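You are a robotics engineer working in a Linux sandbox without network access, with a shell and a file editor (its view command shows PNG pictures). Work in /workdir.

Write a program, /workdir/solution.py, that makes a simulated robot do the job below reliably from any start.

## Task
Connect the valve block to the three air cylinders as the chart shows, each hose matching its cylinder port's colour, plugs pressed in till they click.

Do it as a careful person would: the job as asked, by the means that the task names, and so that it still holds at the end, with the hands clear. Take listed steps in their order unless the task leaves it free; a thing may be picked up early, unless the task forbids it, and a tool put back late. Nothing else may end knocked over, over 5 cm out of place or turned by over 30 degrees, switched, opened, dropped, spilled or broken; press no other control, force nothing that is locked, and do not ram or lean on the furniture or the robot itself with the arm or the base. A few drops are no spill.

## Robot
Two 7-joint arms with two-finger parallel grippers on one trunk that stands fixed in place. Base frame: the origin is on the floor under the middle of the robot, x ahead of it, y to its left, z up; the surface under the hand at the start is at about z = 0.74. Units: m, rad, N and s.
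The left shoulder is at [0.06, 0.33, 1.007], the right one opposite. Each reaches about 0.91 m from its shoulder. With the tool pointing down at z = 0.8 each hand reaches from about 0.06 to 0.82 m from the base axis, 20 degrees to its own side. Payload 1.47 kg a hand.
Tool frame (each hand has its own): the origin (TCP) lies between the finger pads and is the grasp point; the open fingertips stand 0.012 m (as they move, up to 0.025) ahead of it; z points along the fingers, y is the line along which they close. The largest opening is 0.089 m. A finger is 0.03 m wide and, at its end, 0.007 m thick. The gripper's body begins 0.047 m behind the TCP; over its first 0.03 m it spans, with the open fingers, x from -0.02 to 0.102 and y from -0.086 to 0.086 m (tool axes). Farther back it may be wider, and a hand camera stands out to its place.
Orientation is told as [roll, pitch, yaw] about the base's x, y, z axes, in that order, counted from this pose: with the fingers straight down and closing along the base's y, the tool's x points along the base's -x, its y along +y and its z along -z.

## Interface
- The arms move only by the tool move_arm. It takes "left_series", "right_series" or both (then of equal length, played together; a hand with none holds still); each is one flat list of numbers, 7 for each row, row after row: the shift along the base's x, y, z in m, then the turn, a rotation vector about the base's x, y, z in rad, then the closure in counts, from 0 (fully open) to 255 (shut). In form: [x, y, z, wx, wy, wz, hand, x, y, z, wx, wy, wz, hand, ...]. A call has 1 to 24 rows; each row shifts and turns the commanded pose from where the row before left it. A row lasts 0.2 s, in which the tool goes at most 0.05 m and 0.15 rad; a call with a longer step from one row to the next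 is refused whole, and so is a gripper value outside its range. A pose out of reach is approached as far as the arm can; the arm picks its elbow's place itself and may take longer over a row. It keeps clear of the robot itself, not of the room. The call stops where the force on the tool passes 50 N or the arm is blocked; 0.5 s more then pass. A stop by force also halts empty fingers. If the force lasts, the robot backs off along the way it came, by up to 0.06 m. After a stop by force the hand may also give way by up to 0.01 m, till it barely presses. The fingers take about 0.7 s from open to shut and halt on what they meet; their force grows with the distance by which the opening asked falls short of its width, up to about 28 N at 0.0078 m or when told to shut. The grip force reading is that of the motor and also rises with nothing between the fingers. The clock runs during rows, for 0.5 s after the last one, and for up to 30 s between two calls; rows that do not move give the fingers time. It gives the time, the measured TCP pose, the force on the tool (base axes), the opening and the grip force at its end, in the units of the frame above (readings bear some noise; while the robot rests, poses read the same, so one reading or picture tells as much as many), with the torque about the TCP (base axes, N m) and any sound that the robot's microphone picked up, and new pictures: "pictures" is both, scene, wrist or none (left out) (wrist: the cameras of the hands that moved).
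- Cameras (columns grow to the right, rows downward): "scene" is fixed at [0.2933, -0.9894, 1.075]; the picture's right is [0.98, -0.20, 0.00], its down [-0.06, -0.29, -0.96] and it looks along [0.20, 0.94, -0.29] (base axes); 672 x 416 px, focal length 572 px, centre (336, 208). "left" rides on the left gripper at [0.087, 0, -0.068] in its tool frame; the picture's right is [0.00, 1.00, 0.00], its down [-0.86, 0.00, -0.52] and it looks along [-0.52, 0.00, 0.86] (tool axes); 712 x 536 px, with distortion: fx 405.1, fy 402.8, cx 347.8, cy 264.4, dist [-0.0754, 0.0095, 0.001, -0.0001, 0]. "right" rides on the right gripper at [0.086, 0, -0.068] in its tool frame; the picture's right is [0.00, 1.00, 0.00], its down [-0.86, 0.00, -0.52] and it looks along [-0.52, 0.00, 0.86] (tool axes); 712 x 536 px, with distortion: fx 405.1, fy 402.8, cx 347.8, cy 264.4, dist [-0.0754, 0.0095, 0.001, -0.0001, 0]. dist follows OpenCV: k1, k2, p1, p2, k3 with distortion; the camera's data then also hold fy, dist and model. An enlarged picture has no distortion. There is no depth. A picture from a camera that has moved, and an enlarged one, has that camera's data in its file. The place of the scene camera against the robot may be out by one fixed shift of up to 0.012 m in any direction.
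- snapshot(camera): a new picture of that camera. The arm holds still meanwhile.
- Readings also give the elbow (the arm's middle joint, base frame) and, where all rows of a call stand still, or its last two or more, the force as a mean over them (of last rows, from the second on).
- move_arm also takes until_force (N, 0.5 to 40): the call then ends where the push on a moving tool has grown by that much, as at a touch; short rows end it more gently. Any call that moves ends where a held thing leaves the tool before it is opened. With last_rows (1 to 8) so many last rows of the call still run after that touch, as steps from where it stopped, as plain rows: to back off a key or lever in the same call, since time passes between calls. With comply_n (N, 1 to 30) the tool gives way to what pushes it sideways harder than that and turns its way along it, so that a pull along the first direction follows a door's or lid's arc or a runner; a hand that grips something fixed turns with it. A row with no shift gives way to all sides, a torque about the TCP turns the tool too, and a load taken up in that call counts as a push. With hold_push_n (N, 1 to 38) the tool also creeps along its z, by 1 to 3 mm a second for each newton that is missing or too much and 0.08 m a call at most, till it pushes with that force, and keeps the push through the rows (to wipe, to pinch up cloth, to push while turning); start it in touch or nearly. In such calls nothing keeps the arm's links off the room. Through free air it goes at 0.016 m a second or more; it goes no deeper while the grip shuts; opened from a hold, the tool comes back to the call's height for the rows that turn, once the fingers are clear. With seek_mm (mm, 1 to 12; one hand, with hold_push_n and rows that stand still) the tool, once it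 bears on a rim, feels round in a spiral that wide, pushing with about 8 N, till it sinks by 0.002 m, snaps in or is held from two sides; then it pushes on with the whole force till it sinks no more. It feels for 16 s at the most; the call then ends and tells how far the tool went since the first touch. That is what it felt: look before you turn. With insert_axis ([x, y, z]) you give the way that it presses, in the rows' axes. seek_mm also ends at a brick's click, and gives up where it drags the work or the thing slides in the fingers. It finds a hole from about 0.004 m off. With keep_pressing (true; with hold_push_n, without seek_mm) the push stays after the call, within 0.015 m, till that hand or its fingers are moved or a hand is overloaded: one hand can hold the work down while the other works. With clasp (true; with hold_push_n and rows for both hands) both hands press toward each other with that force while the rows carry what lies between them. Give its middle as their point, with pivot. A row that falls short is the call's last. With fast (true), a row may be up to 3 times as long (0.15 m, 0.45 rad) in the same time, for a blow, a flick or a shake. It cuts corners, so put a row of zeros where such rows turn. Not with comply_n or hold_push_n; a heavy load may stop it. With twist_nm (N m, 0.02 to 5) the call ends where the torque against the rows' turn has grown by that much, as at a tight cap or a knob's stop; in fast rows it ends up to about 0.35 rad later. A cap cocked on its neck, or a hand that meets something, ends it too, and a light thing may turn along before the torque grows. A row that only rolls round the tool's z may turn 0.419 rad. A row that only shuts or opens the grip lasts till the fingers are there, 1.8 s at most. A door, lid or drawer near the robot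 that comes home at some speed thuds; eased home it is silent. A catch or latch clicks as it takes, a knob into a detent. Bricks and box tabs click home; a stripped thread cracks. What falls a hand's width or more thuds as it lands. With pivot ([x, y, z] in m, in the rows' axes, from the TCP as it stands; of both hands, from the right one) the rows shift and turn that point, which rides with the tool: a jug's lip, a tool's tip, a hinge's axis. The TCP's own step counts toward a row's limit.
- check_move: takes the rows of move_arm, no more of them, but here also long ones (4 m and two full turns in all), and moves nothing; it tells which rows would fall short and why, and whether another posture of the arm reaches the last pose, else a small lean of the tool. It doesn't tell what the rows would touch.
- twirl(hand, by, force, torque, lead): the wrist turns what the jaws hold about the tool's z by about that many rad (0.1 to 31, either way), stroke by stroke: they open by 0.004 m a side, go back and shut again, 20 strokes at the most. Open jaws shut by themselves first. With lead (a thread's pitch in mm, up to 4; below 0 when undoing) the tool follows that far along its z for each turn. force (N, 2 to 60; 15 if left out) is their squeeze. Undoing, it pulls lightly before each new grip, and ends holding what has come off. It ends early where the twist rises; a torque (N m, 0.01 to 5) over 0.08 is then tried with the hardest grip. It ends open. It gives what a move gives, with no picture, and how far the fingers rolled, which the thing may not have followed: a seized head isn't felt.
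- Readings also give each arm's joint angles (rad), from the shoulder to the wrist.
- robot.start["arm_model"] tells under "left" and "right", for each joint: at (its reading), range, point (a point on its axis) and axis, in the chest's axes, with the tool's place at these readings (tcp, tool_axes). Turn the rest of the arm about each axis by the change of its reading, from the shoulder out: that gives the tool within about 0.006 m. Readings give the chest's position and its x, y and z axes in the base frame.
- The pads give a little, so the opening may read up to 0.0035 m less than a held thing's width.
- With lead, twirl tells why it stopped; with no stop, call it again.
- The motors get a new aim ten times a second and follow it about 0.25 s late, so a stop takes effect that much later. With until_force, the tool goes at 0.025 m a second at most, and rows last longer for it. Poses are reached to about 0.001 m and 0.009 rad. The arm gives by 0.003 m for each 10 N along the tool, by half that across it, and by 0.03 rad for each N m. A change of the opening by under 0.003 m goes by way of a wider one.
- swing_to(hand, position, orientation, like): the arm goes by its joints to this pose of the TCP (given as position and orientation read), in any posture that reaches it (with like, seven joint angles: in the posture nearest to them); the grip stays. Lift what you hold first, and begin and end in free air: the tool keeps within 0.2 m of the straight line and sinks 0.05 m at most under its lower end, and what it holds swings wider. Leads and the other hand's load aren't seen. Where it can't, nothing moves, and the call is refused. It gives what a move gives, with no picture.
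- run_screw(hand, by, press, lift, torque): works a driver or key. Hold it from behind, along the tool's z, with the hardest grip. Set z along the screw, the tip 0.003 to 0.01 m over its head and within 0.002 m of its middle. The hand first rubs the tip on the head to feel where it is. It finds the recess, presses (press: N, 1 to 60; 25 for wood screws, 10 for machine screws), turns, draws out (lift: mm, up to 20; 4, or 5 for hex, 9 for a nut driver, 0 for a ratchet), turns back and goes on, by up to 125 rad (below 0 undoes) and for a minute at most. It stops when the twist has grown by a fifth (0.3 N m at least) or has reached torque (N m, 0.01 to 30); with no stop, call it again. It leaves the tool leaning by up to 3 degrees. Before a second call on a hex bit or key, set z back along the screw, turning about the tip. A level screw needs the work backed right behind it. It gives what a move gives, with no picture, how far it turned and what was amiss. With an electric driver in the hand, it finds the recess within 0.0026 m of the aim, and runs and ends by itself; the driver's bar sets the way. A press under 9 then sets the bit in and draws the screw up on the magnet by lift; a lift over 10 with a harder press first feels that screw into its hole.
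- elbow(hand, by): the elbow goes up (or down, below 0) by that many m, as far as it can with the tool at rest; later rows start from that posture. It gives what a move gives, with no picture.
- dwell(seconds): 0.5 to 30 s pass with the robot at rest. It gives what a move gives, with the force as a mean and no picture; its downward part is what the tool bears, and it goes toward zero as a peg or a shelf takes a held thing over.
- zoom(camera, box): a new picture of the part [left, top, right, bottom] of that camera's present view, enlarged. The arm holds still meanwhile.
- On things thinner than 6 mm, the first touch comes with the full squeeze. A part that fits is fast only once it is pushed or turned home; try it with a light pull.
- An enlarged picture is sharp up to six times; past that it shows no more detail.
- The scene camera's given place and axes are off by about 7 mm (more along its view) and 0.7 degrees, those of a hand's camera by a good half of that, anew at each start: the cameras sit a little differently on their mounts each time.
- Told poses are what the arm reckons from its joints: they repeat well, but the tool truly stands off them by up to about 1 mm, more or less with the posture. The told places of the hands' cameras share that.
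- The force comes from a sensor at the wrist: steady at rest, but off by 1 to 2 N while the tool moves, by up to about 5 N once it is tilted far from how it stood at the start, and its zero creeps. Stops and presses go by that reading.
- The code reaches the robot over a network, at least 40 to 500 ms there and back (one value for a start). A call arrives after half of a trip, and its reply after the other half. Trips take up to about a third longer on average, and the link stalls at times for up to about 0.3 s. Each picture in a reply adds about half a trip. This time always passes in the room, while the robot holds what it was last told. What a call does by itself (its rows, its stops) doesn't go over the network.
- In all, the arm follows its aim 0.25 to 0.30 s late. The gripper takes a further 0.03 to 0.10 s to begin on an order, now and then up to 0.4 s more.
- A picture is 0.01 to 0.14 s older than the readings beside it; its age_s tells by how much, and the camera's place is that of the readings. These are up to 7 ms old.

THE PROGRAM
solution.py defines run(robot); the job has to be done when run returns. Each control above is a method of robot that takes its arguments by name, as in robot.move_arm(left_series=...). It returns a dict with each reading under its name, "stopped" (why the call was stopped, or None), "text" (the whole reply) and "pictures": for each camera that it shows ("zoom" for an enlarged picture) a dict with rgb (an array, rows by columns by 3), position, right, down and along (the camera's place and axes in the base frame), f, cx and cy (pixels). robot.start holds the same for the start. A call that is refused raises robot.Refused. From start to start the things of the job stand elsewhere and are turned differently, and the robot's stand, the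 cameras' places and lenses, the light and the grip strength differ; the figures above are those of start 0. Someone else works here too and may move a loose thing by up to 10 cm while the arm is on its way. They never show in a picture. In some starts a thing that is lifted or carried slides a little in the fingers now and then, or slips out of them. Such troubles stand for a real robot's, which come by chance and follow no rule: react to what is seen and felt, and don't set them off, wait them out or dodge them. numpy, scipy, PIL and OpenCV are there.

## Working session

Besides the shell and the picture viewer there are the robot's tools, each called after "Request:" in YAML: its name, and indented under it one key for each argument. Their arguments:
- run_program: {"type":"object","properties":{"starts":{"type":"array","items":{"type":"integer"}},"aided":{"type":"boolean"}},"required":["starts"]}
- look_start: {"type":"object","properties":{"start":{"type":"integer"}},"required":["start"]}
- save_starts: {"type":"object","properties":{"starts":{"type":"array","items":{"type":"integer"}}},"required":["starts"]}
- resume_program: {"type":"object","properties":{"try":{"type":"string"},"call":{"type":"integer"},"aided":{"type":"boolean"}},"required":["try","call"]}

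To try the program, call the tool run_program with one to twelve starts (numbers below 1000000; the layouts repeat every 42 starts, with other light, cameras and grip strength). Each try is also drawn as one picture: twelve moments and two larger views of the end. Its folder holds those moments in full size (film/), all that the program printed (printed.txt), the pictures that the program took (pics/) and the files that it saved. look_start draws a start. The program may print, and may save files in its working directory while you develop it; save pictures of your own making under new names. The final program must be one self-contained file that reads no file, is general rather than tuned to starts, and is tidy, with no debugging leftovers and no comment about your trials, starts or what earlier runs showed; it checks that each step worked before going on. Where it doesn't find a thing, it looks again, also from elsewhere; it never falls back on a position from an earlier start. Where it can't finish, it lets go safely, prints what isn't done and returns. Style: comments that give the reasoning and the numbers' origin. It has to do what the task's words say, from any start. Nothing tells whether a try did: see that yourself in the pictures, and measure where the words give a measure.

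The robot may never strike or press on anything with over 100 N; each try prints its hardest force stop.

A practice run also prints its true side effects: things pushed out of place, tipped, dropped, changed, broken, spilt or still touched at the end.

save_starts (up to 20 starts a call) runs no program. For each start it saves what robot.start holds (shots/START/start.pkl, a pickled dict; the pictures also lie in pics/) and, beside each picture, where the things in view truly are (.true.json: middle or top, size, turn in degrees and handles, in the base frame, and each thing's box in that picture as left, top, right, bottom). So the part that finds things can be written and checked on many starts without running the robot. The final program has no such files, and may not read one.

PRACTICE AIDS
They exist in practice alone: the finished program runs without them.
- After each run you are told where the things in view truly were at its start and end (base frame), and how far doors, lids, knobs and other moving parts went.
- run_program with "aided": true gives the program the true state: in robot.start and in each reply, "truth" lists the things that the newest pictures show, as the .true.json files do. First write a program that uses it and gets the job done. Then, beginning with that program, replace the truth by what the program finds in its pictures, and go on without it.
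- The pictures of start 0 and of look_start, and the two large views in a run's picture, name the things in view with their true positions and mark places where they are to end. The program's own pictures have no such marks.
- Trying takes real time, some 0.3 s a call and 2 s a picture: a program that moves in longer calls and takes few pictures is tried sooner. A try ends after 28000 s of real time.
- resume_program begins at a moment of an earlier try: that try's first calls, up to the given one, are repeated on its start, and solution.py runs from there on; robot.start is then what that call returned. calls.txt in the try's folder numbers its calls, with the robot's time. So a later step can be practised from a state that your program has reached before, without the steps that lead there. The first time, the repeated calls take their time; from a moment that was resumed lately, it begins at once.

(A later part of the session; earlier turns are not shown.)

```bash
cd /workdir/dev; sed -n 1,330p p/h_job.py
```

```text
# ---------------------------------------------------------------- the job

class Job:
    """Looks, takes the one step that is due, and looks again, till the chart is met."""

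    def __init__(self, robot):
        link, self.room = Link(robot), Room()
        left, right = Arm(link, self.room, "left"), Arm(link, self.room, "right")
        left.other, right.other = right, left
        self.arms = {"blue": left, "red": right}    # each takes the hoses that lie on its side
        self.wanted = []                    # the chart's hoses as (colour, first port, second port)
        self.seated = {}                    # the colour of the plug that has clicked into a port
        self.hoses = {colour: [] for colour in COLOURS}
        self.views = {}                     # of each colour whose hoses were not touched since
        self.cleared = 0                    # how often a hose was lifted off the fixture
        self.tries = collections.Counter()  # for each port, the effort spent on a hose's second end

    # ------------------------------------------------------------ the survey

    def first_sight(self, sights, read):
        """Try each (eye, target) with either hand till the picture can be read."""
        for (eye, target), arm, azimuth in itertools.product(sights, self.arms.values(), (0, 25, -25)):
            pose = Camera.pose(np.array(eye), np.array(target), azimuth)
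            try:
                arm.other.park()
                joints = arm.free_posture(pose)
                if joints is not None:
                    arm.travel(pose, joints)
                    view = arm.picture()
                    return view, read(view)
            except Trouble:
                continue
        raise Trouble("the valve block or the chart was not found")

    def survey(self):
        """Find the fixture and the chart, calibrate both cameras on the ports, read the chart."""
        room = self.room
        room.clear()
        for arm in self.arms.values():
            arm.grip(OPENING)
        _, place = self.first_sight([((x, y, 1.22), (x + 0.08, y, PORT_Z))
                                     for y in (0.05, 0.2, -0.1) for x in (0.52, 0.42)], find_fixture)
        room.add_fixture(*place)
        room.add_box((0.27, -2, 0), (2, 2, 1.02))       # the chart stands somewhere in here
        chart_view, chart = self.first_sight(
            [(room.place(x, y, 1.15), room.place(0.36, y, 0.87))
             for x in (0.0, 0.06) for y in (0.08, -0.08, 0.24)], Chart)
        self.furnish(place, chart)
        ports, views = np.array(list(room.ports.values())), []
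        for arm in self.arms.values():
            # Near and far views tell a camera's shift from its turn.
            arm.other.park()
            views += arm.tour(arm.viewpoints(ports, 5, (0.2, 0.27), 50)
                              + arm.viewpoints(ports, 3, (0.38, 0.48)))
        place = calibrate(views, place)
        chart_view.aim()
        chart = Chart(chart_view)
        self.furnish(place, chart)
        order = chart.cylinder_order(views, room)
        lines = [(colour, valve, order[cylinder]) for colour, valve, cylinder in chart.hoses]
        # Each arm serves the ports that are farthest from it first, while the way is still free.
        # Of a hose's two ports the nearer comes first, so that its other plug stays on the table.
        lines.sort(key=lambda line: (self.arms[line[0]].side * PORTS[line[0], line[2]][1],
                                     COLOURS.index(line[0])))
        self.wanted = [(colour, *sorted([("valve", valve), (colour, cylinder)],
                                        key=lambda key: -self.arms[colour].side * PORTS[key][1]))
                       for colour, valve, cylinder in lines]

    def furnish(self, place, chart):
        self.room.clear()
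        self.room.add_fixture(*place)
        self.room.add_chart(chart.corner, chart.axes, chart.WIDTH, chart.HEIGHT)

    # ------------------------------------------------------------ looking at the hoses

    def all_hoses(self):
        return [hose for colour in COLOURS for hose in self.hoses[colour]]

    def hose_at(self, key):
        return next((hose for hose in self.hoses[self.seated[key]] if key in hose.ports), None)

    def field(self, side):
        """Points over that side of the table and in the space where connected hoses arch."""
        table = itertools.product(np.linspace(-.13, .33, 8), side * np.linspace(.04, .53, 9), [.75])
        arches = itertools.product((-.02, .08, .18), (-.12, 0, .12), (.81, .88, .95))
        points = np.array([self.room.place(*point) for point in (*table, *arches)])
        return points[self.room.gaps(points) > 0.005]

    def look(self, colour):
        """Find the hoses of that colour, with more views for as long as something is unclear."""
        arm = self.arms[colour]
        arm.other.park()
        known = [hose.course[::6] for hose in self.hoses[colour]]
        views = arm.tour(arm.viewpoints(np.concatenate([self.field(arm.side)] + known), 6, (.38, .52)))
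        earlier = self.hoses[colour]
        for attempt in range(3):
            self.note_empty_ports(views)
            seated = self.standing_plugs(colour)
            loose = find_plugs(views, self.room, colour, seated)[:7 - len(seated)]
            hoses = find_hoses(views, self.room, seated + loose,
                               lambda first, second: self.expected(first, second, earlier))
            unclear = [hose for hose in hoses if len(hose.plugs) < 2 or (hose.ports and hose.margin < 8)]
            pressing = len(hoses) < 3 or any(hose.ports for hose in unclear)
            if attempt == 2 or not (pressing or (unclear and attempt == 0)):
                break
            if len(hoses) < 3:
                arm = arm if attempt == 0 else arm.other
                arm.other.park()
                views += arm.tour(arm.viewpoints(self.field(arm.side), 4, (0.4, 0.55)))
            else:
                points = np.concatenate([self.whereabouts(hose) for hose in unclear])
                middle = (points.min(0) + points.max(0)) / 2
                views += arm.tour(arm.viewpoints(points, 3, (0.28, 0.45), 35),
                                  middle, norm(points - middle).max() + 0.02)
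        self.hoses[colour], self.views[colour] = hoses, views
        # The same views show how the connected hoses of the other colour stand by now.
        other = COLOURS[1 - COLOURS.index(colour)]
        if other not in self.views:
            arches = find_hoses(views, self.room, self.standing_plugs(other),
                                lambda first, second: self.expected(first, second, []))
            self.hoses[other] = arches + [hose for hose in self.hoses[other] if not hose.ports]
        self.note_obstacles()

    def whereabouts(self, hose):
        """Points along a hose and, if a plug is missing, round where its course ends."""
        around = hose.course[-1] + np.random.default_rng(0).normal(0, 0.03, (40, 3))
        around = around[self.room.gaps(around) > 0.003] if len(hose.plugs) < 2 else around[:0]
        return np.concatenate([hose.course[::5], around[:15]])

    def standing_plugs(self, colour):
        return [standing(self.room, colour, key) for key in self.seated if self.seated[key] == colour]

    def note_empty_ports(self, views):
        """A plug has come out again if it is not seen while the port's hole is."""
        for key, colour in list(self.seated.items()):
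            hole = self.room.ports[key] + RAISED[key[0]] * Z
            if rise_in_port(views, self.room, colour, key)[1] > 1.5 and sum(
                    np.isfinite(port_pixel(view, key[0], hole)[0]) for view in views) > 1:
                del self.seated[key]

    def note_obstacles(self):
        points = np.concatenate([np.zeros((0, 3))] + [hose.course[::2] for hose in self.all_hoses()])
        self.room.hoses = points[points[:, 2] > PORT_Z + 0.015]
        self.room.posts = np.reshape([self.room.ports[key] + BARREL_L * Z for key in self.seated],
                                     (-1, 3))

    def expected(self, first, second, earlier):
        """What speaks for two plugs sharing a hose apart from the pictures, in units of cost."""
        if first.port or second.port:
            return 12 * any({first.port, second.port} == set(line[1:]) for line in self.wanted)
        for hose in earlier:
            if sum(norm(plug.tip - old.tip) < 0.006 for plug in (first, second) for old in hose.plugs) == 2:
                return min(hose.margin, 12)
        # A hose that has not been used lies in a U with its plugs side by side.
        apart = first.middle() - second.middle()
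        return 6 * (first.way @ second.way > 0.98 and abs(norm(apart) - 0.047) < 0.006
                    and abs(apart @ first.way) < 0.008)

    def obstacles(self, hose=None, plug=None, point=None):
        """The plugs and the hoses as spheres, less what is to be gripped: the plug, and its
        hose round the point. Without a point, all that is loose of that hose is left out."""
        solid = [p.spheres() for colour in COLOURS for p in self.standing_plugs(colour)]
        soft = [NO_SPHERES]
        for other in self.all_hoses():
            if other is not hose or point is not None:
                solid += [p.spheres() for p in other.plugs if p is not plug and not p.port]
                spheres = other.spheres()
                soft.append(spheres[norm(spheres[:, :3] - point) > 0.04] if other is hose else spheres)
        return np.concatenate([NO_SPHERES] + solid), np.concatenate(soft)

    # ------------------------------------------------------------ deciding

    def missing(self):
        """The chart's hoses that are not in yet, or whose two plugs are not of one hose."""
        def crossed(first, second):
            hose = self.hose_at(first) if self.seated[first] in self.views else None
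            return hose and second not in hose.ports and len(hose.plugs) == 2 and hose.margin > 8

        return [(colour, first, second) for colour, first, second in self.wanted
                if first not in self.seated or second not in self.seated or crossed(first, second)]

    def step(self):
        """Do the next thing; True once all is done and has been seen to be so."""
        if not self.wanted:
            return self.survey()
        missing = self.missing()
        for colour in COLOURS:
            due = not missing or colour == missing[0][0] or not self.hoses[colour]
            if due and colour not in self.views:
                return self.look(colour)
        if not missing:
            return self.check_seats()
        colour, first, second = missing[0]
        for hose in self.all_hoses():
            if not hose.ports and self.cleared < 6 and self.lies_on_fixture(hose):
                if hose.colour not in self.views:
                    return self.look(hose.colour)
                self.cleared += 1
                return self.shift(hose, hose.plugs[0], HOSE_L / 2)
        if first in self.seated and second in self.seated:
            return self.pull_out(second)
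        if second in self.seated:
            first, second = second, first
        if first in self.seated:
            hose = self.hose_at(first)
            if len(hose.ports) == 2:
                return self.pull_out(next(key for key in hose.ports if key != first))
            self.tries[second] += 3 - len(hose.plugs)
            if self.tries[second] > 6:      # the free end is not to be had: begin this hose anew
                del self.tries[second]
                return self.pull_out(first)
            if len(hose.plugs) < 2:
                return self.shift(hose, None, 0.02)
            return self.connect([(hose, next(plug for plug in hose.plugs if not plug.port))], second)
        ends = [(hose, plug) for hose in self.hoses[colour] if not hose.ports for plug in hose.plugs]
        if not ends:
            del self.views[colour]
            raise Trouble(f"no loose {colour} hose was found")
        return self.connect(ends, first)

    def lies_on_fixture(self, hose):
        ports = np.array(list(self.room.ports.values()))
        points = np.concatenate([hose.course] + [plug.spheres()[:, :3] for plug in hose.plugs])
        return norm(points[points[:, 2] > PORT_Z - 0.004][:, None] - ports).min(initial=9) < 0.03

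    def connect(self, ends, key):
        """Bring the best of these ends (hose, plug) into the port, or else to a better place."""
        colour, side = ends[0][0].colour, self.arms[ends[0][0].colour].side

        def awkward(end):
            # A hose on top of it would be carried off, and those nearer the fixture be swept up.
            hose, plug = end
            return (4 * sum(hose.lies_under(other) for other in self.all_hoses())
                    + 8 * side * self.room.local(plug.tip)[1] + (len(hose.plugs) < 2)
                    + 6 * side * self.room.local(hose.course)[:, 1].mean())

        options = []
        for arm, extra in ((self.arms[colour], 0), (self.arms[colour].other, 2.5)):
            angles = [angle for angle in ANGLES
                      if entries(arm, in_hand(colour, angle), key, *self.obstacles(ends[0][0]))]
            for hose, plug in ends:
                found = grips(arm, plug, angles, BEHIND, BITES, *self.obstacles(hose, plug, plug.at(.04)))
                options += [(awkward((hose, plug)) + extra + cost, arm, hose, plug, pose, joints)
                            for cost, pose, joints in found[:3]]
            if options:
                break
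        best = min(ends, key=awkward)
        # A little chance keeps a grip that fails from being tried again and again.
        option = min(options, key=lambda option: option[0] + arm.chance.uniform(0, 0.2), default=None)
        if option is None or option[0] > awkward(best) + 4:
            return self.shift(*best, 0.03)
        _, arm, hose, plug, pose, joints = option
        held = self.take_plug(arm, plug, pose, joints)
        self.deliver(arm, hose, held, key)

    # ------------------------------------------------------------ handling

    def take_plug(self, arm, plug, pose, joints):
        """Grip and lift a loose plug, after a last look; gives it in the tool frame."""
        views = self.views.pop(plug.colour)
        arm.other.park()
        arm.travel((pose[0] + 0.05 * Z, pose[1]), joints)
        near = arm.close_up(plug.middle(), 0.04)
        fresh = fit_plug(views + [near] * 3, plug, sinking(self.room), 0.001, 0.05)
        if plug_misfit([near], plug.colour, fresh.tip[None], fresh.way[None])[0, 0] > 1.6:
            raise Trouble("the plug is no longer where it was")
        fresh = levelled(fresh)
        spin = turn(np.cross(plug.way, fresh.way))
        position, axes = fresh.middle() + spin @ (pose[0] - plug.middle()), spin @ pose[1]
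        position[2] += max(0.001 - self.room.gaps(position + OUTLINE @ axes.T).min(), 0)
        self.close_on(arm, position, axes)
        if abs(arm.width() - 2 * BARREL_R) > 0.003:
            arm.grip(OPENING)
            raise Trouble("the fingers did not close on the barrel")
        held = fresh.seen_from(arm.pose())
        arm.slide(arm.pose()[0] + 0.05 * Z)
        return centred(held)

    def close_on(self, arm, position, axes):
        arm.slide(position + 0.02 * Z, axes)
        arm.slide(position, axes, step=0.005, until_force=7)
        if norm(arm.pose()[0] - position) > 0.004:
            raise Trouble("the fingers met something on their way down")
        arm.grip(0)

    def carry(self, arm, held, anchor, pose, joints, highest=0.87):
        """Swing with a held plug: low, so that its hose stays down, and within the hose's reach."""
        def wish(position, axes):
            tip = position + axes @ held.tip
            cost = 40 * np.maximum(tip[:, 2] - highest, 0)
            cost += 100 * np.maximum(0.03 - self.room.gaps(tip), 0)
            cost += 400 * np.maximum(0.03 - norm(tip[:, None] - self.room.posts).min(1, initial=9), 0)
            return cost if anchor is None else cost + 100 * np.maximum(norm(tip - anchor) - 0.28, 0)

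        if arm.holds():
            arm.travel(pose, joints, wish)
        if not arm.holds():
            raise Trouble("the hose slipped out of the fingers")

    def anchor(self, hose):
        """The place of the port that holds the other end of a hose in the hand, if any."""
        return next((self.room.ports[key] for key in hose.ports if key in self.seated), None)

    def deliver(self, arm, hose, held, key):
        """Press the held plug into the port; if that fails, lay it down for a new grip."""
        self.forget(hose)
        try:
            found = entries(arm, held, key, *self.obstacles())
            if not found:
                raise Trouble("there is no way into the port with this grip")
            _, azimuth, outer, joints = found[0]
            self.carry(arm, held, self.anchor(hose), upright(held, outer, azimuth), joints)
            self.press_in(arm, held, key, azimuth)
        except Trouble:
            if arm.holds():
                arm.other.park()
                self.lay_down(arm, held, self.anchor(hose))
            raise

    def forget(self, hose):
        """A hose in the hand is no longer where it was seen."""
        self.views.pop(hose.colour, None)
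        self.hoses[hose.colour] = [other for other in self.hoses[hose.colour] if other is not hose]
        self.note_obstacles()

    def press_in(self, arm, held, key, azimuth):
        """From the outer point: hover over the port, have the other hand's camera measure the
        plug, press till it clicks, let go. The hand ends at the outer point in any case."""
```

```bash
cd /workdir/dev; sed -n 331,600p p/h_job.py; cat log.py; cat off.py; cat mk.sh lg.sh
```

```text
        port, outer, usual, depth = self.room.ports[key], arm.pose(), held, 0
        try:
            for offset in SEARCH:
                held = self.hover(arm, held, key, azimuth)
                offset = about(Z, azimuth) @ offset
                if depth < -0.002:          # a hose lay on the port: sweep it off with the pin
                    arm.slide(*upright(held, port + 5 * offset + 0.0015 * Z, azimuth), until_force=3)
                arm.slide(*upright(held, port + offset + 0.0015 * Z, azimuth), step=0.01)
                clicked, depth = self.press(arm, held)
                if not clicked and depth > HOLDING:
                    # The port holds the plug by now, so the fingers can take it anew.
                    held = usual
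                    arm.grip(OPENING)
                    arm.slide(*upright(held, port - min(depth, LATCH) * Z, azimuth), until_force=6)
                    arm.grip(0)
                    clicked, depth = self.press(arm, held)
                if clicked:
                    self.seated[key] = held.colour
                    return self.let_go(arm)
                arm.slide(arm.pose()[0] + (depth + HOVER) * Z, step=0.01)
            raise Trouble("the plug did not click in")
        finally:
            self.note_obstacles()
            self.withdraw(arm, outer)

    def hover(self, arm, held, key, azimuth):
        """Stand the plug over its port; gives it in the tool frame as it is measured there."""
        port = self.room.ports[key]
        for _ in range(4):
            pose = upright(held, port + HOVER * Z, azimuth)
            arm.slide(*pose, until_force=6)
            if norm(arm.pose()[0] - pose[0]) > 0.005 or not arm.holds():
                raise Trouble("the plug did not get over its port")
            before, held = held, self.measure(arm, held)
            position, axes = upright(held, port - LATCH * Z, azimuth)
            if (self.room.gaps(position + OUTLINE @ axes.T).min() < -0.002
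                    or not entries(arm, held, key, *self.obstacles(), [azimuth], LATCH)):
                break
            if norm(held.tip - before.tip) < 0.004 and held.way @ before.way > np.cos(0.1):
                return held                 # else measure again after the large correction
        raise Trouble("the plug has slid too far in the fingers")

    def press(self, arm, held):
        """Push the plug down a row at a time; gives whether it clicked and how deep its pin is.

        The arm gives about 1 mm for each N here. A pin that meets the chamfer slides in under
        5 N if the hand yields sideways, and the latch takes about 12 N."""
        rest, force, clicked = arm.force(), np.zeros(3), False
        for _ in range(20):
            reply = arm.rows([(*0.0006 * force[:2], -0.003, 0, 0, 0)])
            clicked |= bool(re.search(r"heard:.*(snap|click)", reply["text"]))
            force, depth = arm.force() - rest, PORT_Z - held.carried(arm.pose()).tip[2]
            if force[2] > (5 if clicked else 7 if depth < 0.0035 else 22) or depth > PIN_L + 0.006:
                break
        arm.rows([(*0.0006 * force[:2], 0.0009 * force[2], 0, 0, 0)])       # take the load off
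        return clicked, depth

    def withdraw(self, arm, outer):
        """Back to the outer pose and, with empty fingers, farther out from among the hoses."""
        arm.slide(*outer, until_force=6)
        farther = outer[0] - 0.06 * outer[1][:, 2], outer[1]
        joints = None if arm.holds() else arm.solve(farther, arm.joints())
        if joints is not None and arm.gaps(*arm.shapes(joints))[0] > 0.02:
            arm.slide(*farther, until_force=6)

    def let_go(self, arm):
        """Open, and draw back along the fingers till they are clear of the plug."""
        arm.grip(OPENING)
        position, axes = arm.pose()
        arm.slide(position - 0.035 * axes[:, 2])

    def measure(self, arm, held):
        """The held plug as the other hand's camera shows it from the side, in the tool frame."""
        pose, watcher, views = arm.pose(), arm.other, []
        guess, across = held.carried(pose), pose[1][:, 1]

        def penalty(tips, ways):            # the pads keep the barrel in their middle plane
            off = (tips - Plug.MIDDLE * ways - pose[0]) @ across
            return 0.04 * ((off / 0.0007) ** 2 + (ways @ across / 0.03) ** 2
                           + (norm(tips - guess.tip) / 0.01) ** 2)

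        pin, blockers = guess.at(np.array([0, 0.008, 0.016])), np.concatenate(self.obstacles())
        blockers[:, 3] += 0.004
        for attempt in range(4):
            if attempt:
                views += watcher.tour(watcher.viewpoints(pin, 1, (0.22, 0.48), 10,
                                                         1e3 * np.outer(across, across), blockers),
                                      pin[2], 0.04)
            elif Camera.shows(watcher.pose(), pin).all() and norm(watcher.pose()[0] - pin[0]) < 0.42:
                views.append(watcher.close_up(pin[2], 0.04))
            if views:
                plug = fit_plug(views[-1:], guess, penalty, 0.004, 0.2, 20)
                pinned = (views[-1].inside("brass", plug.at(np.array([.002, .005]))) > 0.001).all()
                if plug.misfit < 1.55 and pinned and abs(views[-1].axes[:, 2] @ across) > 0.4:
                    return centred(plug.seen_from(pose))
        if not arm.holds():
            raise Trouble("the plug slipped out of the fingers")
        return held

    def shift(self, hose, plug, distance):
        """Take the hose about that far from one end and lay that end where it is easy to grip."""
        colour, course, options = hose.colour, hose.course_from(plug), []
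        del self.views[colour]
        unseen = 0 if plug else max(HOSE_L - STEP * len(course), 0)
        # Where a port holds the other end, only the last third can be lifted clear and carried.
        last = min(int((HOSE_L / 3 - unseen) / STEP) if hose.ports else 99, len(course) - 3)
        for arm in (self.arms[colour], self.arms[colour].other):
            for index in sorted(range(3, last, 2), key=lambda index: abs(index * STEP - distance)):
                way = unit(course[index - 2] - course[index + 2])
                piece = Plug(colour, course[index] + (PIN_L + 0.015) * way, way)
                found = grips(arm, piece, (90, 70, 110), 0, (0.008, 0.004, 0.002, 0.0005, -0.001),
                              *self.obstacles(hose, None, course[index]))
                options += [(cost + 10 * abs(index * STEP - distance) + arm.chance.uniform(0, 0.5),
                             arm, index, pose, joints) for cost, pose, joints in found[:1]]
                if len(options) == 5:
                    break
            if options:
                break
        else:
            raise Trouble(f"a {colour} hose cannot be reached")
        _, arm, index, (position, axes), joints = min(options, key=lambda option: option[0])
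        arm.other.park()
        arm.travel((position + 0.05 * Z, axes), joints)
        if arm.close_up(course[index], 0.04).inside(colour, course[index]) < -0.004:
            raise Trouble("the hose is no longer where it was")
        # The hose is so thin that the fingertips have to go right down to the table.
        if course[index][2] < TABLE + 0.005:
            position[2] += TABLE - 0.001 - (position + OUTLINE @ axes.T)[:, 2].min()
        self.close_on(arm, position, axes)
        end = course[0] + (min(unseen, 0.1) + Plug.LENGTH) * unit(course[0] - course[1])
        held = Plug(colour, end, end - course[index]).seen_from(arm.pose())
        self.forget(hose)
        lifted = arm.pose()[0] + norm(held.tip) * Z
        if arm.slide(lifted, until_force=6)["stopped"]:
            arm.slide(position, axes, until_force=6)
            arm.grip(OPENING)
            raise Trouble("the hose is caught somewhere")
        self.lay_down(arm, held, self.anchor(hose))

    def lay_down(self, arm, held, anchor):
        """Lay the held end on a free part of the table, trailing out what hangs from the hand."""
        reach, refusals = norm(held.tip), 0
        for goal in resting_places(self.arms[held.colour], held.colour, reach, anchor,
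                                   np.concatenate(self.obstacles())):
            position, axes = level(held, goal)
            above = position + max(reach - 0.06, 0) * goal.way + (reach + 0.02) * Z, axes
            joints = arm.free_posture(above, brushing=True)
            if (joints is None or arm.solve((position, axes), joints) is None
                    or self.room.gaps(position + OUTLINE @ axes.T).min() < 0.001):
                continue
            try:
                self.carry(arm, held, anchor, above, joints, max(above[0][2], 0.87))
            except Refusal:
                refusals += 1
                if refusals < 4:
                    continue
                raise
            arm.slide(position, axes, until_force=6)
            arm.grip(OPENING)
            arm.slide(arm.pose()[0] + 0.05 * Z)
            return
        raise Trouble("there is no place to lay the hose down")

    def seize(self, key, rise=0.0):
        """Grip the plug that stands in the port, coming as the hand leaves after pressing one in.

        Gives the arm, the plug in its tool frame and the outer pose."""
        colour = self.seated[key]
        solid, soft = self.obstacles()
        solid = solid[norm((solid[:, :3] - self.room.ports[key])[:, :2]) > 0.001]
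        for angle, arm in itertools.product(ANGLES, (self.arms[colour], self.arms[colour].other)):
            held = in_hand(colour, angle)
            for _, azimuth, outer, joints in entries(arm, held, key, solid, soft)[:1]:
                self.views.pop(colour, None)
                arm.other.park()
                arm.travel(upright(held, outer, azimuth), joints)
                outer = arm.pose()
                position, axes = upright(held, standing(self.room, colour, key, rise).tip, azimuth)
                arm.slide(position - 0.035 * axes[:, 2], axes, until_force=6)
                arm.slide(position, axes, until_force=6)
                if norm(arm.pose()[0] - position) > 0.004:
                    arm.slide(*outer, until_force=6)
                    raise Trouble("the fingers did not get round the plug")
                arm.grip(0)
                return arm, held, outer
        raise Trouble("a plug in its port cannot be reached")

    def pull_out(self, key):
        """Take a plug out of a port to which its hose does not belong, and lay it down."""
        hose = self.hose_at(key)
        arm, held, outer = self.seize(key)
        arm.slide(arm.pose()[0] + (PIN_L + HOVER) * Z, step=0.005, until_force=25)
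        del self.seated[key]
        self.forget(hose)
        self.withdraw(arm, outer)
        self.lay_down(arm, held, self.anchor(hose))

    def check_seats(self):
        """Look closely at every plug, and press again the first that stands proud of its port."""
        views = []
        for arm in self.arms.values():
            arm.other.park()
            plugs = np.array([self.room.ports[key] + Z * BARREL_L / 2 for key in self.seated
                              if arm.side * PORTS[key][1] >= 0])
            views += arm.tour(arm.viewpoints(plugs, 3, (0.28, 0.45), 20), plugs.mean(0), 0.11)
        for key, colour in self.seated.items():
            rise, misfit = rise_in_port(views, self.room, colour, key)
            if rise > 0.0016 and misfit < 1.5:
                arm, held, outer = self.seize(key, rise)
                self.press(arm, held)
                self.let_go(arm)
                self.withdraw(arm, outer)
                return False
        self.note_empty_ports(views)
        if len(self.seated) < len(PORTS):
            self.views.clear()
        return len(self.seated) == len(PORTS)

    def come_clear(self):
        """Let go of whatever is held, low over the table beside the fixture, and raise the hands."""
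        for arm in self.arms.values():
            if arm.holds():
                x, y, z = self.room.local(arm.pose()[0])
                if abs(y) < 0.2:
                    arm.slide(self.room.place(min(x, 0.05), 0.22 * arm.side, max(z, 0.86)), until_force=4)
                arm.slide(arm.pose()[0] * (1, 1, 0) + TABLE * Z, until_force=4)
            if arm.closure == 255:
                arm.grip(OPENING)
            position, axes = arm.pose()
            if self.room.gaps(position + OUTLINE @ axes.T).min() < 0.025:
                arm.slide(position + 0.04 * Z, until_force=10)


def run(robot):
    job, last_trouble = Job(robot), None
    # Without mishaps the job takes about 30 steps: a look before each of the twelve plugs.
    for _ in range(120):
        try:
            job.come_clear()
            if job.step():
                break
        except Trouble as trouble:
            last_trouble = trouble
    else:
        left = [f"{colour} hose from {first} to {second}" for colour, first, second in job.missing()]
        print("Not done:", "; ".join(left) or "checking the job", f"({last_trouble})")
    for action in (job.come_clear, *(arm.park for arm in job.arms.values())):
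        try:
            action()
        except Trouble as trouble:
            print("A hand may not be clear:", trouble)


# ======== development logging (not part of the final program)
import builtins, time, json, traceback, sys
_f=open('log.txt','a'); _meta=open('meta.jsonl','a'); NC=[0]; STACK=['']; LK=[None]
np.set_printoptions(precision=4,suppress=True,linewidth=220)
def log(*a): builtins.print('%4d %6.1f'%(NC[0],LK[0].readings['t'] if LK[0] else 0),' '*len(STACK),*a,file=_f); _f.flush()
def meta(**k): _meta.write(json.dumps(k,default=lambda o:o.tolist())+'\n'); _meta.flush()
def things():
    T=LK[0].readings.get('truth'); return (T['things'] if isinstance(T,dict) else T) or []
def near_truth(p):
    T=[t for t in things() if 'plug' in t['name']]
    if not T: return ''
    t=min(T,key=lambda t:norm(p.at(.021)-t['centre'])); return 'err %s tilt %d/%d'%(np.round((p.at(.021)-t['centre'])*1e3,1),t['tilt'],np.degrees(np.arccos(abs(p.way[2]))))
_call=Link.call; PR=[]
def call(s,control,**kw):
    if LK[0] is None: meta(model=s.robot.start['arm_model'],chest=s.robot.start['chest position'])
    LK[0]=s; q0=[s.readings[h+'_joint angles'] for h in('left','right')]
    try: r=_call(s,control,**kw)
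    except Refusal as e:
        log('REFUSED',str(e)[:60],kw.get('hand'),np.round(q0[kw.get('hand')=='right'],2),np.round(kw.get('like',0),2)); meta(swing=kw,q0=q0,q1=None,tag=STACK[-1]); raise
    NC[0]+=1
    if control=='swing_to':
        q1=r[kw['hand']+'_joint angles']; meta(swing=kw,q0=q0,q1=q1,tag=STACK[-1],call=NC[0])
        if np.abs(np.array(q1)-kw['like']).max()>0.35: log('POSTURE',np.round(q1,2),np.round(kw['like'],2))
        if norm(np.array(r[kw['hand']+'_position'])-kw['position'])>0.009: log('EARLY',repr(r['text'][:400]),r[kw['hand']+'_gripper_width'])
    if control in('snapshot','zoom'): meta(n=NC[0],tag=STACK[-1],camera=kw['camera'],r={k:v for k,v in s.readings.items() if k not in('pictures','text','arm_model') and 'times' not in k})
    heard=[l for l in r['text'].split('\n') if 'heard' in l]
    h=kw.get('hand') or ('left' if 'left_series' in kw else 'right')
    if STACK[-1]=='press': PR.append((r[h+'_position'][2],r[h+'_contact_force'],'S' if heard else ''))
    elif r['stopped'] or heard: log('STOP',control,(r['stopped'] or '')[:170],heard,r.get(h+'_contact_force'))
    return r
Link.call=call
def P(p): return p if not isinstance(p,Plug) else '<%s %s %s %.2f>'%(p.port or '',np.round(p.middle(),3),np.round(p.way,2),p.misfit)
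def wrap(name,before=None,after=None):
    f=getattr(Job,name)
    def g(s,*a,**k):
        if before: log(name,before(s,*a))
        STACK.append(name)
        try: r=f(s,*a,**k)
        except Trouble as e:
            if name=='step': log('TROUBLE',e)
            raise
        finally: STACK.pop()
        if after: after(s,r,*a)
        return r
    setattr(Job,name,g)
def scene(s,P0=None,half=0.3):
    sc=LK[0].robot.start['pictures']['scene']; d=(s.room.place(0.08,0,0.86) if P0 is None else P0)-sc['position']; z=d@sc['along']; u=sc['cx']+sc['f']*(d@sc['right'])/z; v=sc['cy']+sc['f']*(d@sc['down'])/z
    w=min(335,max(56,sc['f']*half/z)); h=w*0.618; u=np.clip(u,w,672-w); v=np.clip(v,h,416-h); STACK.append('scene'); LK[0].call('zoom',camera='scene',box=[int(x) for x in(u-w,v-h,u+w,v+h)]); STACK.pop()
_furnish=Job.furnish
def furnish(s,place,chart):
    _furnish(s,place,chart); meta(cal=[place]+[a.camera.error for a in s.arms.values()],cast=[None if a.camera.cast is None else [float(x) for x in a.camera.cast] for a in s.arms.values()],chart=[chart.corner,chart.axes]); log('furnish',place,chart.corner-s.room.origin)
Job.furnish=furnish
def surveyed(s,r):
    for a in s.arms.values(): log(np.round(a.camera.error*1e3,1))
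    log(s.wanted)
def looked(s,r,c):
    meta(look=c,upto=NC[0],views=len(s.views[c]),seated=[[*k,v] for k,v in s.seated.items()],hoses=[dict(plugs=[[p.colour,p.tip,p.way,p.port] for p in h.plugs],course=np.round(h.course,4),margin=h.margin) for h in s.all_hoses()])
    for h in s.hoses[c]: log('  hose m=%.0f'%h.margin,*[P(p) for p in h.plugs],'under' if any(h.lies_under(o) for o in s.all_hoses()) else '','top %.2f'%h.course[:,2].max())
    if s.seated: log('  rises',' '.join('%s%d:%.1f/%.1f'%(k[0][0],k[1],*(np.array(rise_in_port(s.views[c],s.room,v,k))*[1e3,1])) for k,v in s.seated.items()))
wrap('step'); wrap('survey',after=surveyed); wrap('look',lambda s,c:c,looked)
wrap('connect',lambda s,e,k:(len(e),k))
wrap('take_plug',lambda s,a,p,pose,q:(a.name,P(p),'angle %.0f'%np.degrees(np.arccos(p.way@pose[1][:,2])),np.round(q,1)),lambda s,r,a,*_:log('  held',np.round(r.tip*1e3,1),np.round(r.way,2),'w',a.width()))
wrap('close_on',after=lambda s,r,a,*_:log('  shut w',a.width(),'F',a.reading('contact_force')))
wrap('press_in',lambda s,a,h,k,az:(k,az,np.round(a.joints(),1)),lambda s,*_:scene(s))
wrap('measure',after=lambda s,r,a,h:log('  measured d',np.round((r.tip-h.tip)*1e3,1),'dpitch %.1f'%np.degrees(np.cross(h.way,r.way)[1]),'BLIND' if r is h else '',near_truth(r.carried(a.pose()))))
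_press=Job.press
def press(s,a,h):
    PR.clear(); F0=a.force(); p0=a.pose(); STACK.append('press')
    try: r=_press(s,a,h)
    finally: STACK.pop()
    t=h.carried(a.pose()).tip; k=min(s.room.ports,key=lambda k:norm(s.room.ports[k]-t)); e=s.room.ports[k]-t; y=a.pose()[1][:,1]
    log('  PRESS',a.name,r[0],'depth %.1f'%(r[1]*1e3),'off along %.1f across %.1f'%(e@np.cross(y,Z)*1e3,e@y*1e3),'Fend',np.round(a.force()-F0,1),'|',' '.join('%.0f/%.0f%s'%((p0[0][2]-z)*1e3,f[2]-F0[2],c) for z,f,c in PR))
    if not r[0]: scene(s,t,0.1)
    return r
Job.press=press
wrap('let_go',lambda s,a:scene(s,a.pose()[0]+0.05*Z,0.25) or '')
wrap('shift',lambda s,h,p,d:(h.colour,P(p),d)); wrap('lay_down',lambda s,a,h,an:(a.name,np.round(h.tip,3)),lambda s,r,a,*_:(log('  laid',a.pose()[0]),scene(s,a.pose()[0])))
wrap('seize',lambda s,*a:a); wrap('pull_out',lambda s,k:k); wrap('check_seats',lambda s:'')
_fit=fit_plug
def fit_plug(views,guess,*a):
    p=_fit(views,guess,*a)
    if STACK[-1]=='take_plug': log('  refit',np.round((p.tip-guess.tip)*1e3,1),'%.2f'%p.misfit,np.round(plug_misfit(views[-1:],p.colour,p.tip[None],p.way[None])[0,0],2),near_truth(p))
    if STACK[-1]=='measure': log('  watch misfit %.2f'%p.misfit,'sight',np.round(views[-1].axes[:,2],2),'%.2f'%norm(views[-1].position-p.tip))
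    return p
_rise=rise_in_port
def rise_in_port(views,room,c,k):
    r=_rise(views,room,c,k)
    if STACK[-1]=='check_seats': log('  seat',k,np.round(r[0]*1e3,1),np.round(r[1],2))
    return r
_step=Job.step; LIMIT=globals().get('LIMIT',70); TR=[0,0]
class Enough(Exception): pass
def step(s):
    TR[1]+=1
    if TR[1]>LIMIT or TR[0]>14: raise Enough()
    try: return _step(s)
    except Trouble: TR[0]+=1; raise
Job.step=step
_run=run
def run(robot):
    t=time.time()
    try: _run(robot); log('END real %d s'%(time.time()-t))
    except Enough: log('ENOUGH real %d s'%(time.time()-t))
    except Exception: log('CRASH',traceback.format_exc())
"Offline replay of a logged run."
import sys,glob,json,pickle,time,re; sys.path.insert(0,'/workdir/dev')
from core import *
from mont import mont
np.set_printoptions(precision=4,suppress=True,linewidth=200)
def load(f):
    p=json.load(open(f[:-4]+'.json')); p['rgb']=cv2.imread(f)[...,::-1].copy(); return p
class Fake:
    class Refused(Exception): pass
    def __init__(s): s.start=pickle.load(open('/workdir/shots/0/start.pkl','rb'))
class Run:
    def __init__(s,run):
        s.dir=f'/workdir/runs/{run}'; F={int(f.split('/')[-1].split('_')[0]):f for f in glob.glob(s.dir+'/pics/*.png')}
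        s.all=M=[json.loads(l) for l in open(s.dir+'/meta.jsonl')]; s.M=[m for m in M if 'n' in m]
        for m,n in zip(s.M,sorted(n for n in F if n>0)): m['file']=F[n]
        s.by={m['n']:m for m in s.M}
        robot=Fake()
        for m in M:
            if 'model' in m: robot.start['arm_model']=m['model']; robot.start['chest position']=m['chest']
        s.job=Job(robot); s.room=s.job.room; s.arm={a.name:a for a in s.job.arms.values()}; s.link=s.arm['left'].link
        for c in M:
            if 'cal' in c:
                for h,e,k in zip(('left','right'),c['cal'][1:],c['cast']): s.arm[h].camera.error=np.array(e); s.arm[h].camera.cast=k
                s.room.clear(); s.room.add_fixture(*c['cal'][0]); s.room.add_chart(np.array(c['chart'][0]),np.array(c['chart'][1]),Chart.WIDTH,Chart.HEIGHT)
        s.looks=[m for m in M if 'look' in m]
    def at(s,n):
        "State as of picture n (readings) and the last look before it"
        m=s.by[max(k for k in s.by if k<=n)]; s.link.readings.update(m['r'])
        L=[l for l in s.looks if l['upto']<=n]
        if L:
            l=L[-1]; j=s.job; j.seated={(a,b):c for a,b,c in l['seated']}; j.hoses={c:[] for c in COLOURS}
            for h in l['hoses']:
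                P=[Plug(c,t,w,tuple(p) if p else None) for c,t,w,p in h['plugs']]; j.hoses[P[0].colour].append(Hose(P,np.array(h['course']),h['margin']))
            j.note_obstacles()
        return s.job
    def view(s,n):
        m=s.by[n]; s.link.readings.update(m['r']); p=load(m['file']); v=s.arm[m['camera']].view(p); v.n=n
        v.rgb=p['rgb'] if p.get('dist') is None else cv2.undistort(p['rgb'],v.lens,np.array(p['dist'])); return v
    def look_ns(s,k):
        l=s.looks[k]; return [m['n'] for m in s.M if m['n']<=l['upto'] and m['tag']=='look'][-l['views']:]
    def truth(s,ns):
        P=[]
        for n in ns:
            T=s.by[n]['r'].get('truth') or []; T=T['things'] if isinstance(T,dict) else T; h=None
            for t in T:
                if 'plug' in t['name']:
                    a=np.radians(t['yaw']-90); d=np.radians(90-t['tilt']); u=np.array([np.cos(a)*np.cos(d),np.sin(a)*np.cos(d),-np.sin(d)])
                    p=Plug(t['name'].split()[0],np.array(t['centre'])+0.021*u,u); p.hose=h; p.raw=t
                    if all(norm(p.at(.021)-o.at(.021))>0.004 for o in P): P.append(p)
                else: h=np.array(t['centre'])
        return P
def draw(v,plugs=(),curves=()):
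    im=v.rgb.copy()
    for k,c in enumerate(curves): cv2.polylines(im,[(v.project(c)[0]*4).astype(np.int32)],False,[(0,255,0),(255,255,0),(0,255,255),(255,0,255),(255,255,255),(255,128,0)][k%6],1,cv2.LINE_AA,2)
    for p in plugs:
        a,b=(v.project(p.at(np.array([0,.05])))[0]*4).astype(int); cv2.line(im,tuple(map(int,a)),tuple(map(int,b)),(255,255,255),1,cv2.LINE_AA,2); cv2.circle(im,tuple(map(int,a)),8,(0,255,0),-1,cv2.LINE_AA,2)
    cv2.putText(im,str(v.n),(5,25),0,0.9,(255,255,0),2)
    return im
#!/bin/bash
# mk.sh [LIMIT]: development build with logging
cd /workdir/dev; cat p/[a-h]_*.py > core.py; (cat core.py; echo; echo "LIMIT=${1:-70}"; cat log.py) > ../solution.py; python3 -m pyflakes core.py 2>/dev/null; python3 -c "import ast;ast.parse(open('/workdir/solution.py').read())"; wc -l core.py
#!/bin/bash
# brief log: lg.sh RUN [width] [from-call] [to-call]
sed -e "s/it sank and bears again, or is held from two sides; the com//" /workdir/runs/$1/log.txt | awk -v a=${3:-41} -v b=${4:-99999} '!($1+0>0) || ($1>=a && $1<=b)' | grep -v -e "hose m=" -e "watch misfit" -e "shut w" -e " held " -e let_go -e refit -e furnish -e rises -e " seat (" | sed -e 's/array//g' -e 's/swing_to was refused: it found no way there; nothing moved//' -e 's/  */ /g' -e "s/'//g" -e 's/, (\[.*\]))$/)/' | cut -c1-${2:-170}
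```

```bash
cd /workdir/dev; cat t20.py; cat t22.py; cat t15.py; nproc; free -g | head -2; ls /workdir/runs | tail -15
```

```text
from off import *
for run in sys.argv[1:]:
    R=Run(run); last=R.looks[-1]['upto'] if R.looks else 0
    ns=[]
    for m in R.M[::-1]:
        if m['tag']!='look' or m['n']<=last: break
        ns.insert(0,m['n'])
    job=R.at(ns[-1]); V=[R.view(n) for n in ns]; T=R.truth(ns)
    col=[l.split()[-1] for l in open(R.dir+'/log.txt') if ' look ' in l and 'File' not in l and 'in look' not in l][-1]
    print(run,col,ns)
    for p in find_plugs(V,job.room,col,job.standing_plugs(col)):
        d=min([norm(p.middle()-t.at(.028)) for t in T]); print('   ',np.round(p.middle(),3),np.round(p.way,2),'%.2f'%p.misfit,np.sum([pin_seen(v,p) for v in V],0),'views',np.isfinite(plug_misfit(V,col,p.tip[None],p.way[None])).sum(),'FALSE' if d>0.012 else '')
from off import *
for run in sys.argv[1:]:
    r=Run(run); ms=[m for m in r.M if m['tag']=='survey'][2:]; views=[r.view(m['n']) for m in ms]
    cal=[c for c in r.all if 'cal' in c][-1]['cal']; place=np.array(cal[0])
    cams=[r.arm['left'].camera,r.arm['right'].camera]
    ports=np.array(list(r.room.ports.values()))+0.0016*Z
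    pix=np.array([[port_pixel(v,k[0],p) for k,p in zip(PORTS,ports)] for v in views]); seen=np.isfinite(pix[...,0])
    isv=np.array([k[0]=='valve' for k in PORTS])
    told=[v.told for v in views]; tcp=[(np.array(m['r'][m['camera']+'_position']),Rotation.from_euler('xyz',m['r'][m['camera']+'_orientation']).as_matrix()@DOWN) for m in ms]
    print(run)
    rig=[]
    for h in('left','right'):
        k=[i for i,m in enumerate(ms) if m['camera']==h]
        P=np.array([(told[i][0]-tcp[i][0])@tcp[i][1] for i in k]); Q=Rotation.from_matrix([tcp[i][1].T@told[i][1] for i in k]); q=Q.mean()
        W=np.array([told[i][0]-tcp[i][0]-tcp[i][1]@Camera.PLACE for i in k])
        print('  ',h,'mount',P.mean(0)*1e3,'sd',P.std(0)*1e3,'rot sd mrad',(Q*q.inv()).as_rotvec().std(0)*1e3,'world',W.mean(0)*1e3,W.std(0)*1e3)
        rig.append((P.mean(0),q.as_matrix()))
    def fit(js,freez,mode):
        for v,t,c,m in zip(views,told,tcp,ms):
            p,q=rig[m['camera']=='right']
            v.told=t if mode==0 else (c[0]+c[1]@p,c[1]@q) if mode==1 else (c[0]+c[1]@p,t[1])
        exp=[0.004]*3+[0.007]*3+[js]*7
        def mis(x):
            for c,e in zip(cams,x[4:].reshape(2,-1)): c.error=e.copy()
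            for v in views: v.aim()
            A=turn(x[2]*Z); P=np.array([np.append(x[:2],PORT_Z)+A@(*xy,0) for xy in PORTS.values()]); P[:,2]+=x[3]+0.0003*isv
            e=(np.array([v.project(P)[0] for v in views])[seen]-pix[seen])/0.3
            return np.concatenate([e.ravel(),(x[4:].reshape(2,-1)/exp).ravel(),x[3:4]/freez])
        x=least_squares(mis,np.concatenate([place,np.zeros(1),cal[1],cal[2]]),loss='soft_l1',f_scale=2,x_scale=0.001).x; e=mis(x)
        print('     mode',mode,'rms px %.2f'%(0.3*np.sqrt(np.mean(e[:2*seen.sum()]**2))),'z',np.round(x[3]*1e3,1),np.round(x[:2]*1e3,1),'L',np.round(x[10:17]*1e3,1),'R',np.round(x[23:]*1e3,1))
    for mode in(0,1,2): fit(0.0015,0.01,mode)
from off import *
for run in sys.argv[1:]:
    r=Run(run); print(run)
    ports={}
    for m in r.M:
        for t in m['r'].get('truth') or []:
            if 'plug' in t['name'] and t['tilt']<3 and t['centre'][2]<0.789:
                k=min(r.room.ports,key=lambda k:norm(r.room.ports[k]-t['centre'])); ports.setdefault(k,[]).append(t['centre'])
    print(' port err',*[np.round((r.room.ports[k]-np.median(v,0))[:2]*1e3,1) for k,v in ports.items()])
    last=None
    for m in r.M:
        if m['tag']!='measure': continue
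        r.link.readings.update(m['r']); a=r.arm[m['camera']].other
        told=a.reading('position'),Rotation.from_euler('xyz',a.reading('orientation')).as_matrix()@DOWN; cor=a.pose()
        T=[t for t in m['r']['truth'] if 'plug' in t['name']]
        if not T: continue
        t=min(T,key=lambda t:norm(cor[0]+0.03*cor[1][:,2]-t['centre']))
        if norm(cor[0]+0.03*cor[1][:,2]-t['centre'])>0.015 or (last is not None and norm(last-cor[0])<0.01): continue
        last=cor[0]
        print('  ',m['n'],a.name,'told',np.round((t['centre']-told[0])@told[1]*1e3,1),'cor',np.round((t['centre']-cor[0])@cor[1]*1e3,1),'shift',np.round((cor[0]-told[0])*1e3,1),'w',a.width(),'q6 %.1f'%a.joints()[5])
2
               total        used        free      shared  buff/cache   available
Mem:               3           0           3           0           0           3
019_start9
020_start9
021_start9
022_start11
022_start13
022_start15
022_start21
022_start22
022_start24
022_start3
022_start31
022_start34
022_start41
022_start5
022_start7
```

```bash
cd /workdir/dev; python3 t22.py 022_start3 022_start5 022_start7 022_start22 022_start41 2>&1 | cut -c1-220
```

```text
022_start3
   left mount [ 86.6169  -0.4454 -68.7785] sd [0.6469 0.4719 0.3445] rot sd mrad [0.8766 0.6734 0.6208] world [-0.3692  0.6924  0.8946] [0.2863 0.4018 0.2267]
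   right mount [ 87.5296  -0.0186 -69.0142] sd [1.1378 0.9748 0.4912] rot sd mrad [0.9102 0.6272 0.871 ] world [0.7077 0.1568 1.7103] [0.274  0.4536 0.2534]
     mode 0 rms px 0.22 z 1.6 [578.3  -3.7] L [-1.4 -1.9  0.4  1.3  0.4  0.1 -0.1] R [ 3.5  0.2 -0.4  1.6  0.7  0.   0.2]
     mode 1 rms px 0.24 z 0.4 [578.4  -5.2] L [ 0.4 -0.7 -0.4 -0.5  0.4 -0.  -0.3] R [ 1.5  0.1 -1.3  0.1  0.2  0.2  0.1]
     mode 2 rms px 0.19 z 0.2 [578.1  -5.4] L [ 0.3  0.4  0.4 -1.   0.5  0.3 -0.2] R [ 1.   0.5 -0.6  0.9  0.4  0.7  0.1]
022_start5
   left mount [ 86.9577   0.0759 -68.8218] sd [0.5244 0.854  0.8478] rot sd mrad [1.2264 1.1617 1.7174] world [ 0.4369 -0.1201  1.1807] [0.2293 0.4352 0.7515]
   right mount [ 86.632    0.3461 -69.7095] sd [1.0421 0.7643 0.2978] rot sd mrad [0.9653 0.6715 0.5809] world [-0.7306 -0.5763  1.9583] [0.3179 0.3189 0.1813]
     mode 0 rms px 0.16 z 1.6 [528.1  44. ] L [ 2.  -1.3 -0.2  0.6 -0.1  0.1  0.1] R [-2.1  2.3  0.6 -1.4  0.5 -0.5  0. ]
     mode 1 rms px 0.36 z -0.0 [528.   45.3] L [-1.4 -4.   1.   3.5 -0.4 -1.2  0.4] R [ 1.5  2.  -1.7 -1.8  0.6 -0.2 -0.4]
     mode 2 rms px 0.34 z -0.6 [528.3  44.8] L [-1.8 -2.8  1.8  2.3 -0.3 -1.7  0.1] R [-0.4  1.9 -0.1 -0.9 -0.1 -0.6 -0.3]
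022_start7
   left mount [ 86.9585  -0.2827 -68.4099] sd [0.3117 0.4722 0.594 ] rot sd mrad [1.0897 1.2383 0.4688] world [0.1354 0.2904 0.4591] [0.2755 0.5629 0.4651]
   right mount [ 86.8566   0.2952 -68.6822] sd [0.8349 0.3812 0.2815] rot sd mrad [0.8948 0.3936 1.135 ] world [ 0.1572 -0.7348  0.8101] [0.2881 0.3414 0.2725]
     mode 0 rms px 0.14 z 1.3 [578.   45.2] L [-0.1 -0.5  0.7 -0.5  0.1  0.6 -0.1] R [ 0.8 -0.3 -0.3 -0.  -0.5  0.1  0.2]
     mode 1 rms px 0.37 z 0.3 [578.   45.1] L [ 0.8  0.3 -0.3 -0.3 -0.3 -0.3 -0.2] R [-0.2 -1.  -0.5  1.1 -1.   0.2  0.3]
     mode 2 rms px 0.34 z 0.3 [578.5  45.5] L [-0.3  1.1  0.1 -1.7 -0.6 -0.1 -0.2] R [ 0.2 -0.7 -0.7  0.1 -1.4 -0.2  0.2]
022_start22
   left mount [ 86.8122   0.1461 -68.4364] sd [0.9375 0.3312 0.3808] rot sd mrad [1.0438 1.4346 1.1736] world [-0.2761 -0.6335  0.683 ] [0.4971 0.2676 0.3431]
   right mount [ 86.9337  -0.7346 -69.6326] sd [0.7852 0.8178 0.7197] rot sd mrad [1.2726 1.5973 1.5181] world [-0.7982  0.6114  1.9261] [0.2778 0.3462 0.3088]
     mode 0 rms px 0.26 z 1.2 [528.3  95.8] L [-2.1 -0.  -0.9  0.1  0.4  0.4 -0.4] R [-0.6  2.3  0.8 -3.6 -0.7 -0.1 -0.2]
     mode 1 rms px 0.39 z 0.7 [529.   95.6] L [-0.7 -1.1 -1.4 -1.7  1.1  0.9  0.4] R [-0.  -1.2 -0.  -2.4  0.3 -0.2  0.2]
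     mode 2 rms px 0.41 z 0.4 [528.7  94.7] L [ 1.3 -0.4 -1.7 -1.5  1.1  0.8 -0.2] R [-0.8 -1.   0.6 -0.8 -1.  -0.1  0.2]
022_start41
   left mount [ 86.8807  -0.2263 -68.2026] sd [0.4668 0.6782 0.9312] rot sd mrad [1.0583 1.0873 1.171 ] world [0.1784 0.0866 0.4718] [0.3046 0.8086 0.8018]
   right mount [ 86.2416   0.0122 -69.3617] sd [0.9573 0.6015 0.492 ] rot sd mrad [1.002  0.6089 2.1829] world [-1.0172 -0.3663  1.4074] [0.4529 0.5736 0.5156]
     mode 0 rms px 0.32 z 0.8 [427.6  44.1] L [ 3.4 -0.2 -1.4  0.5 -0.1  0.5  0. ] R [-2.6  1.5 -0.1  0.2  0.4  0.2  0.3]
     mode 1 rms px 0.51 z 0.3 [428.4  45.6] L [-0.6  2.2 -0.7 -2.5 -0.2  0.5 -0.2] R [-0.7 -1.2 -0.5 -0.1  0.6  0.3  0.3]
     mode 2 rms px 0.56 z 0.1 [428.3  45.1] L [-0.9  4.7  0.1 -4.5 -0.4  1.  -0.3] R [ 0.5  0.4 -2.5 -0.6  1.   0.7  0.2]
```

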